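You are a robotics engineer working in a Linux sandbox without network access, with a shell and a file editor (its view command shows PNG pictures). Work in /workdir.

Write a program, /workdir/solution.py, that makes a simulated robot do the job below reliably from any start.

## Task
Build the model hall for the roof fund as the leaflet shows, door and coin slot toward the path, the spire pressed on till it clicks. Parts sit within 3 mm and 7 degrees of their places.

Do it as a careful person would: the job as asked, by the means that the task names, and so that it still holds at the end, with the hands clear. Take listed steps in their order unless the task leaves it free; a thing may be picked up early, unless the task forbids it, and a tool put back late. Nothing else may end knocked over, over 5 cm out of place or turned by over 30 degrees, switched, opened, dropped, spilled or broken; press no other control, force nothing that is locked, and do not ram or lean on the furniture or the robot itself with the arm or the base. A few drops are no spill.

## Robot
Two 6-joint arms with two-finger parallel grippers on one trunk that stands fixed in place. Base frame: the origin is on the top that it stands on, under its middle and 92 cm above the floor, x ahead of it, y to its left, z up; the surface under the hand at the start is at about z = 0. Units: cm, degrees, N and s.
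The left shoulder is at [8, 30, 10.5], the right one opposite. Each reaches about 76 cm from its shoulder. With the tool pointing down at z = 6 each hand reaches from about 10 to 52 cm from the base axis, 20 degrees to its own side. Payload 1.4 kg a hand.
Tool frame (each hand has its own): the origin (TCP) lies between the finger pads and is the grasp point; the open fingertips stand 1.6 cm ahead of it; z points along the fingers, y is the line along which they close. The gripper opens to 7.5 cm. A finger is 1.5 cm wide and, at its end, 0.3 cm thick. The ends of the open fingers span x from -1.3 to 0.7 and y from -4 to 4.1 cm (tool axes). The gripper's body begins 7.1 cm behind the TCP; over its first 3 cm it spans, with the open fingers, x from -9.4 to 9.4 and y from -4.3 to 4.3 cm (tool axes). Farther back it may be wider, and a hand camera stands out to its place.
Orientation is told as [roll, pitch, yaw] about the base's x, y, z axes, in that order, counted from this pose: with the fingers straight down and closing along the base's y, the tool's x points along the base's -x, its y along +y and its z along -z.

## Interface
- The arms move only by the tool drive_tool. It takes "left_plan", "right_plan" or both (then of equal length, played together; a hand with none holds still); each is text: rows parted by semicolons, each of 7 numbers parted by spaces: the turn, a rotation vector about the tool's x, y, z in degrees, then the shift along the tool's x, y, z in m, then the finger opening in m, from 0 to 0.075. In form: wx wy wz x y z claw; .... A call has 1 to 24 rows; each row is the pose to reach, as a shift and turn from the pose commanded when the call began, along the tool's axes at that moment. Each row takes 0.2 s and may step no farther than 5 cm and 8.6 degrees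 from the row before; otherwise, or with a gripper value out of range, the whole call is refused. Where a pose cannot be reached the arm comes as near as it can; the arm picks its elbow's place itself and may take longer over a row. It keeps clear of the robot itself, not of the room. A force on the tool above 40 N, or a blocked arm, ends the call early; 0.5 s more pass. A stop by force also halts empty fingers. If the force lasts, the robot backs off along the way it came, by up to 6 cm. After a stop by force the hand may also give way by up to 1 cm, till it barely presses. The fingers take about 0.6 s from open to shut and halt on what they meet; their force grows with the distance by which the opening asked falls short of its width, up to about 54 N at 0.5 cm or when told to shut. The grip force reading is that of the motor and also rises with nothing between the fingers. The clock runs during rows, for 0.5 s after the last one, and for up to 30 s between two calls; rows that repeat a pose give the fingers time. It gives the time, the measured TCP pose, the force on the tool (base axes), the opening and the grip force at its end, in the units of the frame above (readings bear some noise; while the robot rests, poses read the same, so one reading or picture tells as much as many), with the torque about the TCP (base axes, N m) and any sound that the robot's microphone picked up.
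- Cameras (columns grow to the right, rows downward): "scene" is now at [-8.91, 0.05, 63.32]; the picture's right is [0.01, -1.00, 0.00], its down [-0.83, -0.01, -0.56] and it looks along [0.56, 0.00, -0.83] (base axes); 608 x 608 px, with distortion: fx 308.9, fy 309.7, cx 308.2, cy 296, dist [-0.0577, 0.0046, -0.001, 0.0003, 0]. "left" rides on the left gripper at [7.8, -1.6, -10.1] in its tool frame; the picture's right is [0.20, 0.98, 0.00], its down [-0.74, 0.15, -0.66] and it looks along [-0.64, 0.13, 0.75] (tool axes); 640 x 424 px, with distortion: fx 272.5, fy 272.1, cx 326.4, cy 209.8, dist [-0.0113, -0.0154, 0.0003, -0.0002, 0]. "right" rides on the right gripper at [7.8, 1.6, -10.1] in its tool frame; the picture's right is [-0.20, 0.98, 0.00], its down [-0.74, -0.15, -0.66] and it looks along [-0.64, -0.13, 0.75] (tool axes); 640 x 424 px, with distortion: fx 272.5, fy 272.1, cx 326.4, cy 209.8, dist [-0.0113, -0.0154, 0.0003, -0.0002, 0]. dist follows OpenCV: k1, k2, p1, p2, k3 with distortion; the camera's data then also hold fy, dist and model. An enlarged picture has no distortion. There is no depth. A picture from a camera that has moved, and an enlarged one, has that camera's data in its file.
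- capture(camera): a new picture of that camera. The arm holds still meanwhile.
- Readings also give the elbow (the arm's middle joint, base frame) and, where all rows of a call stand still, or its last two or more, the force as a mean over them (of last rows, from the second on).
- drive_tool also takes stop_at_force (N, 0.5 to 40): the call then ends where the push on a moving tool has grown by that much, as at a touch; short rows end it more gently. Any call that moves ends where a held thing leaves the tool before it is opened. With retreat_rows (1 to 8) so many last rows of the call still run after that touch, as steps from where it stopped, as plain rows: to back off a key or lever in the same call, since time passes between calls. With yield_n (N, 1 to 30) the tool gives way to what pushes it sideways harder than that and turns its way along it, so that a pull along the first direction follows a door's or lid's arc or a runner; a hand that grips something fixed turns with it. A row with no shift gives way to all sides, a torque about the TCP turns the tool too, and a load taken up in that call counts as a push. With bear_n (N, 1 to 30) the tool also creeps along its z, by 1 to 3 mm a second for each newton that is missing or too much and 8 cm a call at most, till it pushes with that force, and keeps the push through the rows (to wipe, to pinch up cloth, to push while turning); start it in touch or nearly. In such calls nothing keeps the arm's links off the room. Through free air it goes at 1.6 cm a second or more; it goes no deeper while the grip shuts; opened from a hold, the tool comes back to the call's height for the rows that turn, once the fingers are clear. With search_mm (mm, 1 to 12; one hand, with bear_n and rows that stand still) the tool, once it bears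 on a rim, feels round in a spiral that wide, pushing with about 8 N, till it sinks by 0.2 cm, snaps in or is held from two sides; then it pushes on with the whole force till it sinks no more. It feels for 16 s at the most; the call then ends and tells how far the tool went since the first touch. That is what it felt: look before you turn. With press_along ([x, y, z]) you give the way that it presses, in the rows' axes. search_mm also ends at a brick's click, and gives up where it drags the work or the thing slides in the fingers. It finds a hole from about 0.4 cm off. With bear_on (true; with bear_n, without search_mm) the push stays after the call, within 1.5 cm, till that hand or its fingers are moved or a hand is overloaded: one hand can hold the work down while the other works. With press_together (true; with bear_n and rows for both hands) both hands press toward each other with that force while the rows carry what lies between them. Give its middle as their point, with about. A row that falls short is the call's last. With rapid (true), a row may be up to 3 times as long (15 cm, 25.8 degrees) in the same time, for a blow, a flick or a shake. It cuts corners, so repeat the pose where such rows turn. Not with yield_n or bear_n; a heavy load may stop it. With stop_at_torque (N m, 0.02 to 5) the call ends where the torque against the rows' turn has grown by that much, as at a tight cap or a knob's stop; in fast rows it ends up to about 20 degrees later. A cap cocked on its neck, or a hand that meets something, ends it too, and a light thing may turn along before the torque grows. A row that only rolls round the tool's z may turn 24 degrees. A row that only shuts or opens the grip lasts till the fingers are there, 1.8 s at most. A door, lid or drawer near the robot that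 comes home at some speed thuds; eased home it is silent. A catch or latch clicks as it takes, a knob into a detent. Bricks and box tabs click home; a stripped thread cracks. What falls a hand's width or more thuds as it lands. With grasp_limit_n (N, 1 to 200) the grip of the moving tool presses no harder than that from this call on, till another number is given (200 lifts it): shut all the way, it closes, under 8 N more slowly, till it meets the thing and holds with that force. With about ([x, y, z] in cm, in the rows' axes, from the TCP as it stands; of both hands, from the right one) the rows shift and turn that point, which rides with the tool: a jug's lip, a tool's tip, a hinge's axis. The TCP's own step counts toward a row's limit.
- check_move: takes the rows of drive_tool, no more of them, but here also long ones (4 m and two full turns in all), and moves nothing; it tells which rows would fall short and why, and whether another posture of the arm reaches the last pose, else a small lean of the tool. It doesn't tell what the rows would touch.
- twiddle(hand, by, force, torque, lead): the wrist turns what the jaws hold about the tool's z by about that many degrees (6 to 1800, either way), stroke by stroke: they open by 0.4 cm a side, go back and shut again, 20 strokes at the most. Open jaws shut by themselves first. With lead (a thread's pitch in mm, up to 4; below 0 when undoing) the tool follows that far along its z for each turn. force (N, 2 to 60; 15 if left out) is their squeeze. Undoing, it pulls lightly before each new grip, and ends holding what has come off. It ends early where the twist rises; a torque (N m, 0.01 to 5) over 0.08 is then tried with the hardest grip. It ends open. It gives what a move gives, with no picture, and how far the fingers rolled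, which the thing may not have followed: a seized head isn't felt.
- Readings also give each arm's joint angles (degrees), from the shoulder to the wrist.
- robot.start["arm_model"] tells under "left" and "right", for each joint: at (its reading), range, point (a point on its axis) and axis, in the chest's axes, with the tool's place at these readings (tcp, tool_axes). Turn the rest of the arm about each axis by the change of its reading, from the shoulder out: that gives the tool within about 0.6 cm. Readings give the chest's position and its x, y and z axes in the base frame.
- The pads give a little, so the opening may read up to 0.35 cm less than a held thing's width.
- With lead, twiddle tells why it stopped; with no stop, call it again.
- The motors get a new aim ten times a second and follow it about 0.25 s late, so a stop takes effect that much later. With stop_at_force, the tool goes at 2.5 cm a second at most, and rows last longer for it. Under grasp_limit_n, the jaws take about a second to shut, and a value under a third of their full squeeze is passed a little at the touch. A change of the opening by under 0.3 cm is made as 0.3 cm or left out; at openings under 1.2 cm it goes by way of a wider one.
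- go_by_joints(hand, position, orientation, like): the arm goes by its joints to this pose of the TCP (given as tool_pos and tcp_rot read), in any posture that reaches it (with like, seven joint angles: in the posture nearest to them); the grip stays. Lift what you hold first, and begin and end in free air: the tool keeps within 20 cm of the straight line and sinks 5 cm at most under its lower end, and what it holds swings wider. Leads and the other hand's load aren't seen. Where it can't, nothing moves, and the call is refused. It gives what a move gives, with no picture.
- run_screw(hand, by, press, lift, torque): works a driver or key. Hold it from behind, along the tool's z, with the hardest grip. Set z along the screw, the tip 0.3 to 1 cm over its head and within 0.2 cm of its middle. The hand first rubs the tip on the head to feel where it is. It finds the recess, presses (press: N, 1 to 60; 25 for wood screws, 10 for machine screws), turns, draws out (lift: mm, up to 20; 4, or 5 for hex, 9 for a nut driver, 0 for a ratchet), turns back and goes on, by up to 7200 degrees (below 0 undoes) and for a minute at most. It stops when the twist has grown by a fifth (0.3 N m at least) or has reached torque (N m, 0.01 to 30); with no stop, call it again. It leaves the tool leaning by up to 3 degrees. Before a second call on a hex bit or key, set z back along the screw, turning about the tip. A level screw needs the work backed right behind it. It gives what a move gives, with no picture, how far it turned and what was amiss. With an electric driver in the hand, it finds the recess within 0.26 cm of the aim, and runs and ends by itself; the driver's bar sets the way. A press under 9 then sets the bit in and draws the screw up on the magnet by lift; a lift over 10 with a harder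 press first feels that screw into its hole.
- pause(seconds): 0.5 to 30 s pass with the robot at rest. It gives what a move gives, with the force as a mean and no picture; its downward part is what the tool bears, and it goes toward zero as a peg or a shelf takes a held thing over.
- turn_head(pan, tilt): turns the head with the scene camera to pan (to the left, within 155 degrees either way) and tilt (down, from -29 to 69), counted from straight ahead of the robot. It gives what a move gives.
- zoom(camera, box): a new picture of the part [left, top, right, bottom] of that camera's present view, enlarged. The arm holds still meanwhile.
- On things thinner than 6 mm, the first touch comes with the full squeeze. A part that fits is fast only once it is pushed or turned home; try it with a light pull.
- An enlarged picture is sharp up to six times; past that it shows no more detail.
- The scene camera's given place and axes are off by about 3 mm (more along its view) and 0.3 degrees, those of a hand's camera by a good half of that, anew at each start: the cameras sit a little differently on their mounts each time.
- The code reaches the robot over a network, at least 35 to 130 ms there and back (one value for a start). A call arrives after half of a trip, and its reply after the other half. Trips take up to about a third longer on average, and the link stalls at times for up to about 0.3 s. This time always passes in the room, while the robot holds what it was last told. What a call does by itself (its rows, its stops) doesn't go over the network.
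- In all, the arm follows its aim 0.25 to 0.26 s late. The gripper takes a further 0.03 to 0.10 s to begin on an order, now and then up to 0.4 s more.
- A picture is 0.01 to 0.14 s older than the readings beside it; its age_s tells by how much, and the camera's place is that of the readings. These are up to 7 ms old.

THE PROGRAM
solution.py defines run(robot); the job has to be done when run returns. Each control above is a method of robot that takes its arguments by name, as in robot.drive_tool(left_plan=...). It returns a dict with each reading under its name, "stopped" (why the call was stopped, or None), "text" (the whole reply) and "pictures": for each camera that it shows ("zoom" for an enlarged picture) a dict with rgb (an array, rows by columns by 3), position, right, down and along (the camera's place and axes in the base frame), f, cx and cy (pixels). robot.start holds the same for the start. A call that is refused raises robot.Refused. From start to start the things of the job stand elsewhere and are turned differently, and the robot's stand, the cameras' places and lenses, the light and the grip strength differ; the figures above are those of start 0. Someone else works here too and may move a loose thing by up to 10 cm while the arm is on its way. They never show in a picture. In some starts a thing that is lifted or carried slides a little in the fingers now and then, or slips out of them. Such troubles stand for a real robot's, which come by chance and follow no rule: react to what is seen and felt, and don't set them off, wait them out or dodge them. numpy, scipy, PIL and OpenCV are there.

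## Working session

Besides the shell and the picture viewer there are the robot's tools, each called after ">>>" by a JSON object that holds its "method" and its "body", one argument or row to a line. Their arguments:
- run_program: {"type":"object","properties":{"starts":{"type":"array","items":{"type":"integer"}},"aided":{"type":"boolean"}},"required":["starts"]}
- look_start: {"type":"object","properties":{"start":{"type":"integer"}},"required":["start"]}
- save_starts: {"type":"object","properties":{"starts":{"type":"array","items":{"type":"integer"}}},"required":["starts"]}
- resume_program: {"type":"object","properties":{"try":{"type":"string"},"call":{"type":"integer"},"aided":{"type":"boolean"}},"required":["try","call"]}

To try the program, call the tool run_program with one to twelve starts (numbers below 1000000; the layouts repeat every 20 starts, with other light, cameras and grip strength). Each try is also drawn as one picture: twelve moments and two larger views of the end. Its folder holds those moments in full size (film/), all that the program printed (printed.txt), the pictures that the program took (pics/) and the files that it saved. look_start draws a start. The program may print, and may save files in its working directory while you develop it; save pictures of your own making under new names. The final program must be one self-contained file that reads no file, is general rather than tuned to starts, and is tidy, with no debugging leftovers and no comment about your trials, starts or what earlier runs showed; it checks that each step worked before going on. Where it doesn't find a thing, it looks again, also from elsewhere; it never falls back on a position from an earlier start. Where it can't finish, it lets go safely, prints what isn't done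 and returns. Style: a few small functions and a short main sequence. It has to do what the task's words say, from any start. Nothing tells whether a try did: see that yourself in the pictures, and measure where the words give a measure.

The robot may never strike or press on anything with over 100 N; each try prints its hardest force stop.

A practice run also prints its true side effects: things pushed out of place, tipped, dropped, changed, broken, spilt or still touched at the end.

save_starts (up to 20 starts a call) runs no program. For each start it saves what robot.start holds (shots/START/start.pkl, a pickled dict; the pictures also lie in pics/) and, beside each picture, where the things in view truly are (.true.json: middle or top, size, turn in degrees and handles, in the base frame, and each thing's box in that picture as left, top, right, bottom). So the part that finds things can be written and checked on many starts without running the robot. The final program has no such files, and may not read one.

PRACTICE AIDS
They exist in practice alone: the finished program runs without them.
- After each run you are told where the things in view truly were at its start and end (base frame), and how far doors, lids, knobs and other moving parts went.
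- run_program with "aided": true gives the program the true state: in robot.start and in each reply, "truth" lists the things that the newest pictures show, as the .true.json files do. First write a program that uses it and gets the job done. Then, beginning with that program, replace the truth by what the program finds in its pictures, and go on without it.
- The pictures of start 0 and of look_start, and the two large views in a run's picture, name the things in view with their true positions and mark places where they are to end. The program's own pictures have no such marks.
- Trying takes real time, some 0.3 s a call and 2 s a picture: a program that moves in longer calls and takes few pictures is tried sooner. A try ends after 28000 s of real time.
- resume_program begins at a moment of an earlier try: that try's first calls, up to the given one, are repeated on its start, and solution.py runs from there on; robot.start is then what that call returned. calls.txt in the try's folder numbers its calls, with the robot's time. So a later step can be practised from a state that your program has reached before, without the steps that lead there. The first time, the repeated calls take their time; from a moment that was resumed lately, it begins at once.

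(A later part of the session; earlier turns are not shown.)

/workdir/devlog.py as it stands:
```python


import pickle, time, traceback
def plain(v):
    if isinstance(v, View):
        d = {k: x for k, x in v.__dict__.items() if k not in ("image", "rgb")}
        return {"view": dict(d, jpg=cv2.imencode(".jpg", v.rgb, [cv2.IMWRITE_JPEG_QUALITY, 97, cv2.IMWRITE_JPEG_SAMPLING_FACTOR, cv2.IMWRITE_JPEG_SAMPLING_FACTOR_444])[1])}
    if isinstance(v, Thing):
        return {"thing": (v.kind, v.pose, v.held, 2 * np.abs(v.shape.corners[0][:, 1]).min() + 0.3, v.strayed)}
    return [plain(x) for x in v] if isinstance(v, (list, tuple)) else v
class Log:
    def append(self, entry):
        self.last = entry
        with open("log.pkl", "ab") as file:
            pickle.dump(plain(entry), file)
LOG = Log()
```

View /workdir/pics/m.png

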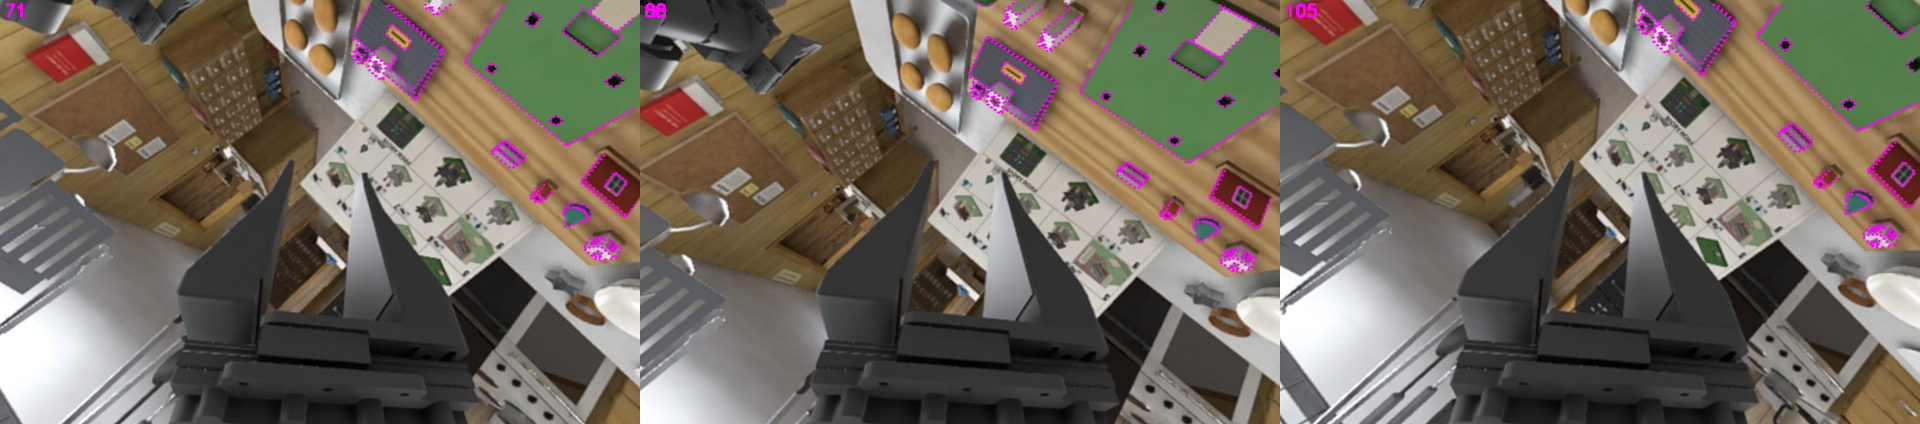

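```bash
cd /workdir; wc -l src/*.py; cat mk.sh
```

```text
   60 src/a_base.py
  141 src/b_shape.py
  141 src/c_parts.py
  243 src/d_vision.py
  273 src/e_arm.py
  138 src/f_find.py
  242 src/g_site.py
  106 src/g_tfall.py
  188 src/g_uplan.py
   86 src/h_work.py
  181 src/i_place.py
  120 src/j_main.py
 1919 total
#!/bin/bash
# ./mk.sh "{start: (seats, drops)}" "default drops"
cd /workdir; (cat src/[a-z]_*.py devlog.py devrun.py; python3 -c "
import pickle
J=${1:-dict()}
key=lambda s:(lambda r:r['left_tool_pos']+r['right_tool_pos'])(pickle.load(open(f'shots/{s}/start.pkl','rb')))
print('PARTS =',[(key(s),j) for s,j in J.items()])
print('DROPS =',repr(${2:-[]}))") > solution.py; python3 -c "import ast;ast.parse(open('solution.py').read())"
```

```bash
cd /workdir; cat src/a_base.py src/b_shape.py src/c_parts.py
```

```text
"""Builds the model hall: finds each part, aligns it by the hand camera, and sets it in."""
import contextlib
import functools
import heapq
import itertools
import re

import cv2
import numpy as np
from scipy.spatial import ConvexHull, cKDTree
from scipy.spatial.transform import Rotation

DEG = np.pi / 180
inv = np.linalg.inv
norm = np.linalg.norm


class Trouble(Exception):
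    """A step that did not work."""


# ---------------------------------------------------------------- poses (4 x 4, cm)

def frame(place=(0, 0, 0), turn=np.eye(3)):
    pose = np.eye(4)
    pose[:3, :3], pose[:3, 3] = turn, place
    return pose


def rot(vector):
    return cv2.Rodrigues(np.array(vector, float))[0]


def upright(x, y, z, yaw=0.0):
    return frame((x, y, z), rot((0, 0, yaw * DEG)))


def raised(pose, height):
    return frame((0, 0, height)) @ pose


def apply(pose, points):
    return np.asarray(points, float) @ pose[:3, :3].T + pose[:3, 3]


def twist(step, centre):
    """The motion that turns by step[3:] about centre and shifts by step[:3]."""
    turn = rot(step[3:])
    return frame(centre - turn @ centre + step[:3], turn)


def offset(pose, goal):
    """Shift and rotation vector, in base axes, that lead from pose to goal."""
    turn = Rotation.from_matrix(goal[:3, :3] @ pose[:3, :3].T).as_rotvec()
    return np.concatenate([goal[:3, 3] - pose[:3, 3], turn])


def unit(vectors):
    return vectors / np.maximum(norm(vectors, axis=-1, keepdims=True), 1e-9)


# ---------------------------------------------------------------- shapes

def rect(x, y, along_x, along_y):
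    return [(x + i * along_x / 2, y + j * along_y / 2) for i, j in ((-1, -1), (1, -1), (1, 1), (-1, 1))]


def circle(x, y, radius, sides=20):
    return [(x + radius * np.cos(a), y + radius * np.sin(a)) for a in np.arange(sides) * 2 * np.pi / sides]


def level(outline, z):
    return [(x, y, z) for x, y in outline]


class Shape:
    """Edges to look for in pictures, and convex solids that hide things and stand in the way."""

    def __init__(self, sunk=0.0):
        self.edges, self.solids, self.cones, self.corners = [], [], [], []
        self.sunk = sunk

    def outline(self):
        return np.vstack(self.corners)

    def middle(self):
        return (self.outline.min(0) + self.outline.max(0)) / 2

    def size(self):
        return np.ptp(self.outline, axis=0)

    def filling(self):
        """Points all through the solids."""
        axes = [np.linspace(low, high, int((high - low) / 0.45) + 2) for low, high in zip(self.outline.min(0), self.outline.max(0))]
        grid = np.array(list(itertools.product(*axes)))
        return np.vstack([self.outline, grid[self.distances(grid) < 0.05]])

    def distances(self, points):
        """About how far the points are outside the solids."""
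        return np.min([(points @ planes[:, :3].T + planes[:, 3]).max(1) for planes in self.solids], axis=0)

    def loop(self, points):
        self.edges += list(zip(points, points[1:] + points[:1]))
        return self

    def solid(self, points):
        self.solids.append(np.unique(ConvexHull(points).equations.round(5), axis=0))
        self.corners.append(np.array(points, float))
        return self

    def cage(self, one, other):
        self.edges += list(zip(one, other))
        return self.loop(one).loop(other)

    def block(self, one, other):
        return self.cage(one, other).solid(one + other)

    def box(self, outline, low, high):
        return self.block(level(outline, low), level(outline, high))

    def peg(self, along_x, along_y, height, chamfer=0.1):
        """A box on the foot, with its lower edges cut."""
        tip, full = level(rect(0, 0, along_x - 2 * chamfer, along_y - 2 * chamfer), 0), rect(0, 0, along_x, along_y)
        return self.loop(tip).cage(level(full, chamfer), level(full, height)).solid(tip + level(full, chamfer) + level(full, height))

    def lathe(self, profile):
        """A round body from (radius, height) pairs."""
        for radius, z in profile:
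            self.loop(level(circle(0, 0, radius * 1.004, 28), z))
        for (r0, z0), (r1, z1) in zip(profile, profile[1:]):
            self.cones.append((r0, z0, r1, z1))
            self.solid(level(circle(0, 0, r0, 14), z0) + level(circle(0, 0, r1, 14), z1))
        return self

    def lines(self, eye):
        """The edges, with the outlines that round bodies have when seen from eye."""
        lines = list(self.edges)
        for r0, z0, r1, z1 in self.cones:
            reach = (r0 + (r1 - r0) * (eye[2] - z0) / (z1 - z0)) / norm(eye[:2])
            for side in (-1, 1):
                a = np.arctan2(eye[1], eye[0]) + side * np.arccos(np.clip(reach, -1, 1))
                tall = abs(reach) < 1
                lines.append([(r * np.cos(a), r * np.sin(a), z) for r, z in ((r0, z0), (r1, z1) if tall else (r0, z0))])
        return np.array(lines, float).reshape(-1, 2, 3)


class Thing:
    def __init__(self, kind, shape, pose):
        self.kind, self.shape, self.pose = kind, shape, pose
        self.held, self.strayed, self.fell, self.sunk = False, False, False, shape.sunk

    @property
    def outline(self):
        return apply(self.pose, self.shape.outline)

    @property
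    def middle(self):
        return apply(self.pose, self.shape.middle)

    @property
    def fallen(self):
        return self.pose[2, 2] < np.cos(10 * DEG)

    @property
    def foot(self):
        """The corners of the shape on the side that is down."""
        return self.shape.outline[self.heights(self.shape.outline) < 0.01]

    def gap(self, points):
        """About how far the nearest of the points is from the thing, up to 4 cm."""
        local = (points - self.pose[:3, 3]) @ self.pose[:3, :3]
        near = local[(np.abs(local - self.shape.middle) < self.shape.size / 2 + 4).all(1)]
        return min(self.shape.distances(near).min(), 4) if len(near) else 4

    def heights(self, points):
        """How high points of the shape are over the side that is down."""
        up = np.round(self.pose[2, :3])
        return points @ up - (self.shape.outline @ up).min()


def hidden(points, eye, things):
    """Which points the things hide from the eye."""
    covered = np.zeros(len(points), bool)
    for thing in things:
        back = inv(thing.pose)
        start, end = apply(back, points), apply(back, eye)
        for planes in thing.shape.solids:
            here = start @ planes[:, :3].T + planes[:, 3] + 0.012
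            there = planes[:, :3] @ end + planes[:, 3] + 0.012
            near = np.flatnonzero(~((here > 0) & (there > 0)).any(1))
            here = here[near]
            cross = here / np.where(here == there, 1e-9, here - there)
            enter = np.where(here > 0, cross, 0).max(1)
            leave = np.where(there > 0, cross, 1).min(1)
            covered[near[leave > enter]] = True
    return covered


# ---------------------------------------------------------------- the kit (cm; z up from each part's foot)

HOUSE_X, POST_X, POST_Y = 2.5, 3.6, 5.5
BOARD = 2.0  # the thickness of the board that the kit stands on
# the slots of the holders that the parts come in: along x, along y, and deep
SLOTS = {"post": (1.15, 1.15, 1.4), "short wall": (0.6, 6.4, 0.8), "long wall": (0.6, 10.2, 0.8), "door wall": (0.6, 10.2, 0.8),
         "tower": (1.67, 1.67, 1.0), "chimney": (1.07, 1.07, 1.0), "sign": (0.87, 0.87, 1.4), "tree": (0.87, 0.87, 1.4),
         "plate": (16.7, 19.5, 0.8)}


def plate_shape():
    shape = Shape(sunk=0.8).box(rect(0, 0, 15.6, 18.4), 0, 2)
    holes = [rect(x, y, 1.15, 1.15) for x, y in rect(HOUSE_X, 0, 2 * POST_X, 2 * POST_Y)]
    recess, path = rect(-3.05, 0, 2.45, 4.56), rect(-6.005, 0, 3.45, 3.22)
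    for outline in holes + [recess, path, rect(-5.6, -6.6, 0.873, 0.873), circle(-5.6, 6.6, 0.44)]:
        shape.loop(level(outline, 2))
    return shape


def post_shape():
    side, groove, floor, foot, top = 0.893, 0.307, 0.396, 1.4, 8.0
    outline = [(-side, -side), (-groove, -side), (-groove, -floor), (groove, -floor), (groove, -side), (side, -side),
               (side, -groove), (floor, -groove), (floor, groove), (side, groove), (side, side), (-side, side)]
    shape = Shape(sunk=foot + 0.1).cage(level(outline, foot), level(outline, top)).peg(1.08, 1.08, foot, 0.12)
    for xs, ys in (((-side, -groove), (-side, side)), ((-side, side), (groove, side)),
                   ((-side, floor), (-floor, side)), ((groove, side), (-side, -groove))):
        shape.solid(list(itertools.product(xs, ys, (foot, top))))
    return shape


def wall_shape(length, windows):
    shape = Shape(sunk=1.0).peg(0.49, length, 6.49, 0.1)
    for x, middle in itertools.product((-0.28, 0.28), windows):
        shape.loop([(x, y, z) for y, z in rect(middle, 3.78, 1.81, 2.79)])
    return shape


def roof_shape():
    half, ridge, eave = 5.6, 4.8, 1.2
    gable = [(-half, 0.82), (half, 0.82), (half, eave), (0, ridge), (-half, eave)]

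    def on_slope(outline):
        return [(x, y, ridge - abs(x) * (ridge - eave) / half + 0.02) for x, y in outline]

    shape = Shape(sunk=0.5).block(*([(x, y, z) for x, z in gable] for y in (-7.49, 7.49))).peg(6.52, 9.0, 0.82, 0.2)
    for x, y, outer, inner, top in ((0, 0, 3.4, 1.67, 6.4), (2.6, -5.2, 1.98, 1.07, 5.2)):
        foot = rect(x, y, outer, outer)
        shape.box(foot, 2, top).loop(level(rect(x, y, inner, inner), top))
        shape.loop(on_slope([foot[0], (x, foot[0][1]), foot[1], foot[2], (x, foot[2][1]), foot[3]]))
    return shape.loop(on_slope(rect(-3.71, 0, 1.38, 4.42)))


def tower_shape():
    shape = Shape(sunk=1.1).peg(1.59, 1.59, 1.03, 0.13).box(rect(0, 0, 2.58, 2.58), 1.03, 3.8)
    for yaw, louvre in itertools.product((0, 90, 180, 270), (1.8, 2.2, 2.6, 3.0)):
        shape.loop(apply(upright(0, 0, 0, yaw), [(1.31, y, z) for y, z in rect(0, louvre, 1.41, 0.22)]).tolist())
    return shape.lathe([(0.4, 3.8), (0.4, 4.61), (0.28, 4.73)])


def tree_shape():
    shape = Shape(sunk=1.6).lathe([(0.385, 0), (0.385, 3.09)]).lathe([(1.28, 3.09), (1.465, 3.24), (1.5, 5.08), (0.3, 7.1)])
    shape.edges = [edge for edge in shape.edges if edge[0][2] != 5.08]  # the crown's shoulder is smooth
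    return shape


def holder_shape(kind):
    x, y, depth = SLOTS[kind]
    shape = Shape()
    for side in (-1, 1):
        for outline in (rect(side * (x / 2 + 0.25), 0, 0.5, y + 1), rect(0, side * (y / 2 + 0.25), x + 1, 0.5)):
            shape.solid(level(outline, 0) + level(outline, depth))
    inner, outer = (circle(0, 0, x / 2 + rim) if kind == "tree" else rect(0, 0, x + 2 * rim, y + 2 * rim) for rim in (0, 0.5))
    return shape.loop(level(inner, depth)).loop(level(outer, depth)).loop(level(outer, 0))


class Holder(Thing):
    """The holder that a part stands in."""

    def __init__(self, part):
        super().__init__("holder", holder_shape(part.kind), upright(*part.pose[:3, 3], np.arctan2(*part.pose[1::-1, 0]) / DEG))
        self.holds = part.kind


SHAPES = {
    "plate": plate_shape(), "post": post_shape(), "roof": roof_shape(), "tower": tower_shape(), "tree": tree_shape(),
    "short wall": wall_shape(6.3, [0]), "long wall": wall_shape(10.1, [-2.85, 0, 2.85]),
    "door wall": wall_shape(10.1, [-3, 3]).box(rect(-0.39, 0, 0.29, 2.8), 1.03, 5.07),
    "step": Shape().peg(2.21, 4.39, 1.01, 0.13).box(rect(0.53, 0, 1.15, 4.39), 1.01, 1.54),
    "chimney": Shape(sunk=1.1).peg(1, 1, 1.03, 0.12).box(rect(0, 0, 1.59, 1.59), 1.03, 3.6).loop(level(rect(0, 0, 0.93, 0.93), 3.6)),
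    "spire": Shape().lathe([(1.6, 0), (1.6, 1)]).lathe([(1.48, 1), (0.18, 4)]),
    "sign": Shape(sunk=1.6).peg(0.8, 0.8, 3.12, 0.1).box(rect(0, 0, 0.8, 3.99), 3.12, 5.28)}

# a finger's sections: the place along the tool's z, its ends in x, and its thickness
FINGER = np.array([(-6.8, -9.3, 1.0, 2.4), (-4.6, -6.3, 0.8, 2.25), (-1.1, -3.1, 0.7, 0.8), (1.7, -0.6, 0.62, 0.28)])
# a finger's outline before the hand camera, with y counted from its pad
FINGER_OUTLINE = [(0.63, 2.205, -4.6), (0.62, 0.76, -1.1), (0.615, 0.275, 1.57), (0.57, 0, 1.7), (-0.62, -0.035, 1.53), (-4.59, 0.175, -3)]


def finger_shape(width, grow=0.0):
    shape = Shape()
    for side, k in itertools.product((-1, 1), range(len(FINGER) - 1)):
        shape.solid([(x, side * (width / 2 + y), z + grow) for z, far, near, thick in FINGER[k:k + 2]
                     for x in (far - grow, near + grow) for y in (-grow, thick + grow)])
    return shape.solid(list(itertools.product((-9.3, 1.8), (-5.5, 5.5), (-10, -6.8))))


def grips(turns, width, pad, tip=0):
    """Ways to hold a part: the fingers close along its y, turned about z and then tipped about x; pad is the middle of their pads."""
    return [(rot((tip * DEG, 0, 0)) @ rot((0, 0, (turn + half) * DEG)), width, np.array(pad)) for turn in turns for half in (0, 180)]


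def edge_grips(reach):
    """Ways to hold a wall by its upper and lower edge, that far from its middle."""
    return grips([0], 6.5, (0, -reach, 3.25), 90) + grips([0], 6.5, (0, reach, 3.25), -90)


class Kind:
    """period: the turn after which the part looks the same; spare: further grips for when it has fallen over;
    lean: how far it may lean as it stands; contrast: how clearly its edges show against the lawn."""

    def __init__(self, colour, period, usual=(), spare=(), lean=0.3, contrast=1.0):
        self.colour, self.period, self.usual, self.spare, self.contrast = colour, period, list(usual), list(spare), contrast
        self.standing = np.array([0.5, 0.5, 0.02, 0.3 * DEG, lean * DEG, 10 * DEG])


ROUND, SQUARE = range(0, 180, 30), (0, 90)
KINDS = {
    "plate": Kind("lawn", 360),
    "holder": Kind("wood", 180),
    "roof": Kind("slate", 360, grips([90], 3.4, (0, 0, 5.3)) + grips([0], 3.4, (0, 0, 6.1))),
    "long wall": Kind("red", 180, grips([90], 0.5, (0, 0, 5.4)), edge_grips(0) + edge_grips(3.3), lean=2),
    "door wall": Kind("red blue", 360, grips([90], 0.8, (-0.14, 0, 5.0)), edge_grips(0) + edge_grips(3.3), lean=3),
    "short wall": Kind("red", 180, grips([90], 0.5, (0, 0, 5.4)), edge_grips(1.5) + grips([0], 6.3, (0, 0, 4.7)), lean=2),
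    "post": Kind("white", 360, grips(SQUARE, 1.8, (0, 0, 5.6)), grips(SQUARE, 1.8, (0, 0, 3)) + grips(SQUARE, 1.8, (0, 0, 7.2))),
    "tower": Kind("white", 90, grips(SQUARE, 2.6, (0, 0, 2.8))),
    "step": Kind("grey", 360, grips([0], 4.4, (-0.15, 0, 1.85)) + grips([90], 2.2, (0, 0, 1.45)), grips([0], 4.4, (0.3, 0, 1))),
    "chimney": Kind("orange", 90, grips(SQUARE, 1.6, (0, 0, 2.8))),
    "spire": Kind("teal", 1, grips(ROUND, 3.2, (0, 0, 1.3))),
    "tree": Kind("leaf", 1, grips(ROUND, 3.0, (0, 0, 4.5)), contrast=0.55),
    "sign": Kind("yellow", 360, grips([0], 4.0, (0, 0, 4.5)) + grips([90], 0.8, (0, 0, 4.5)))}
```

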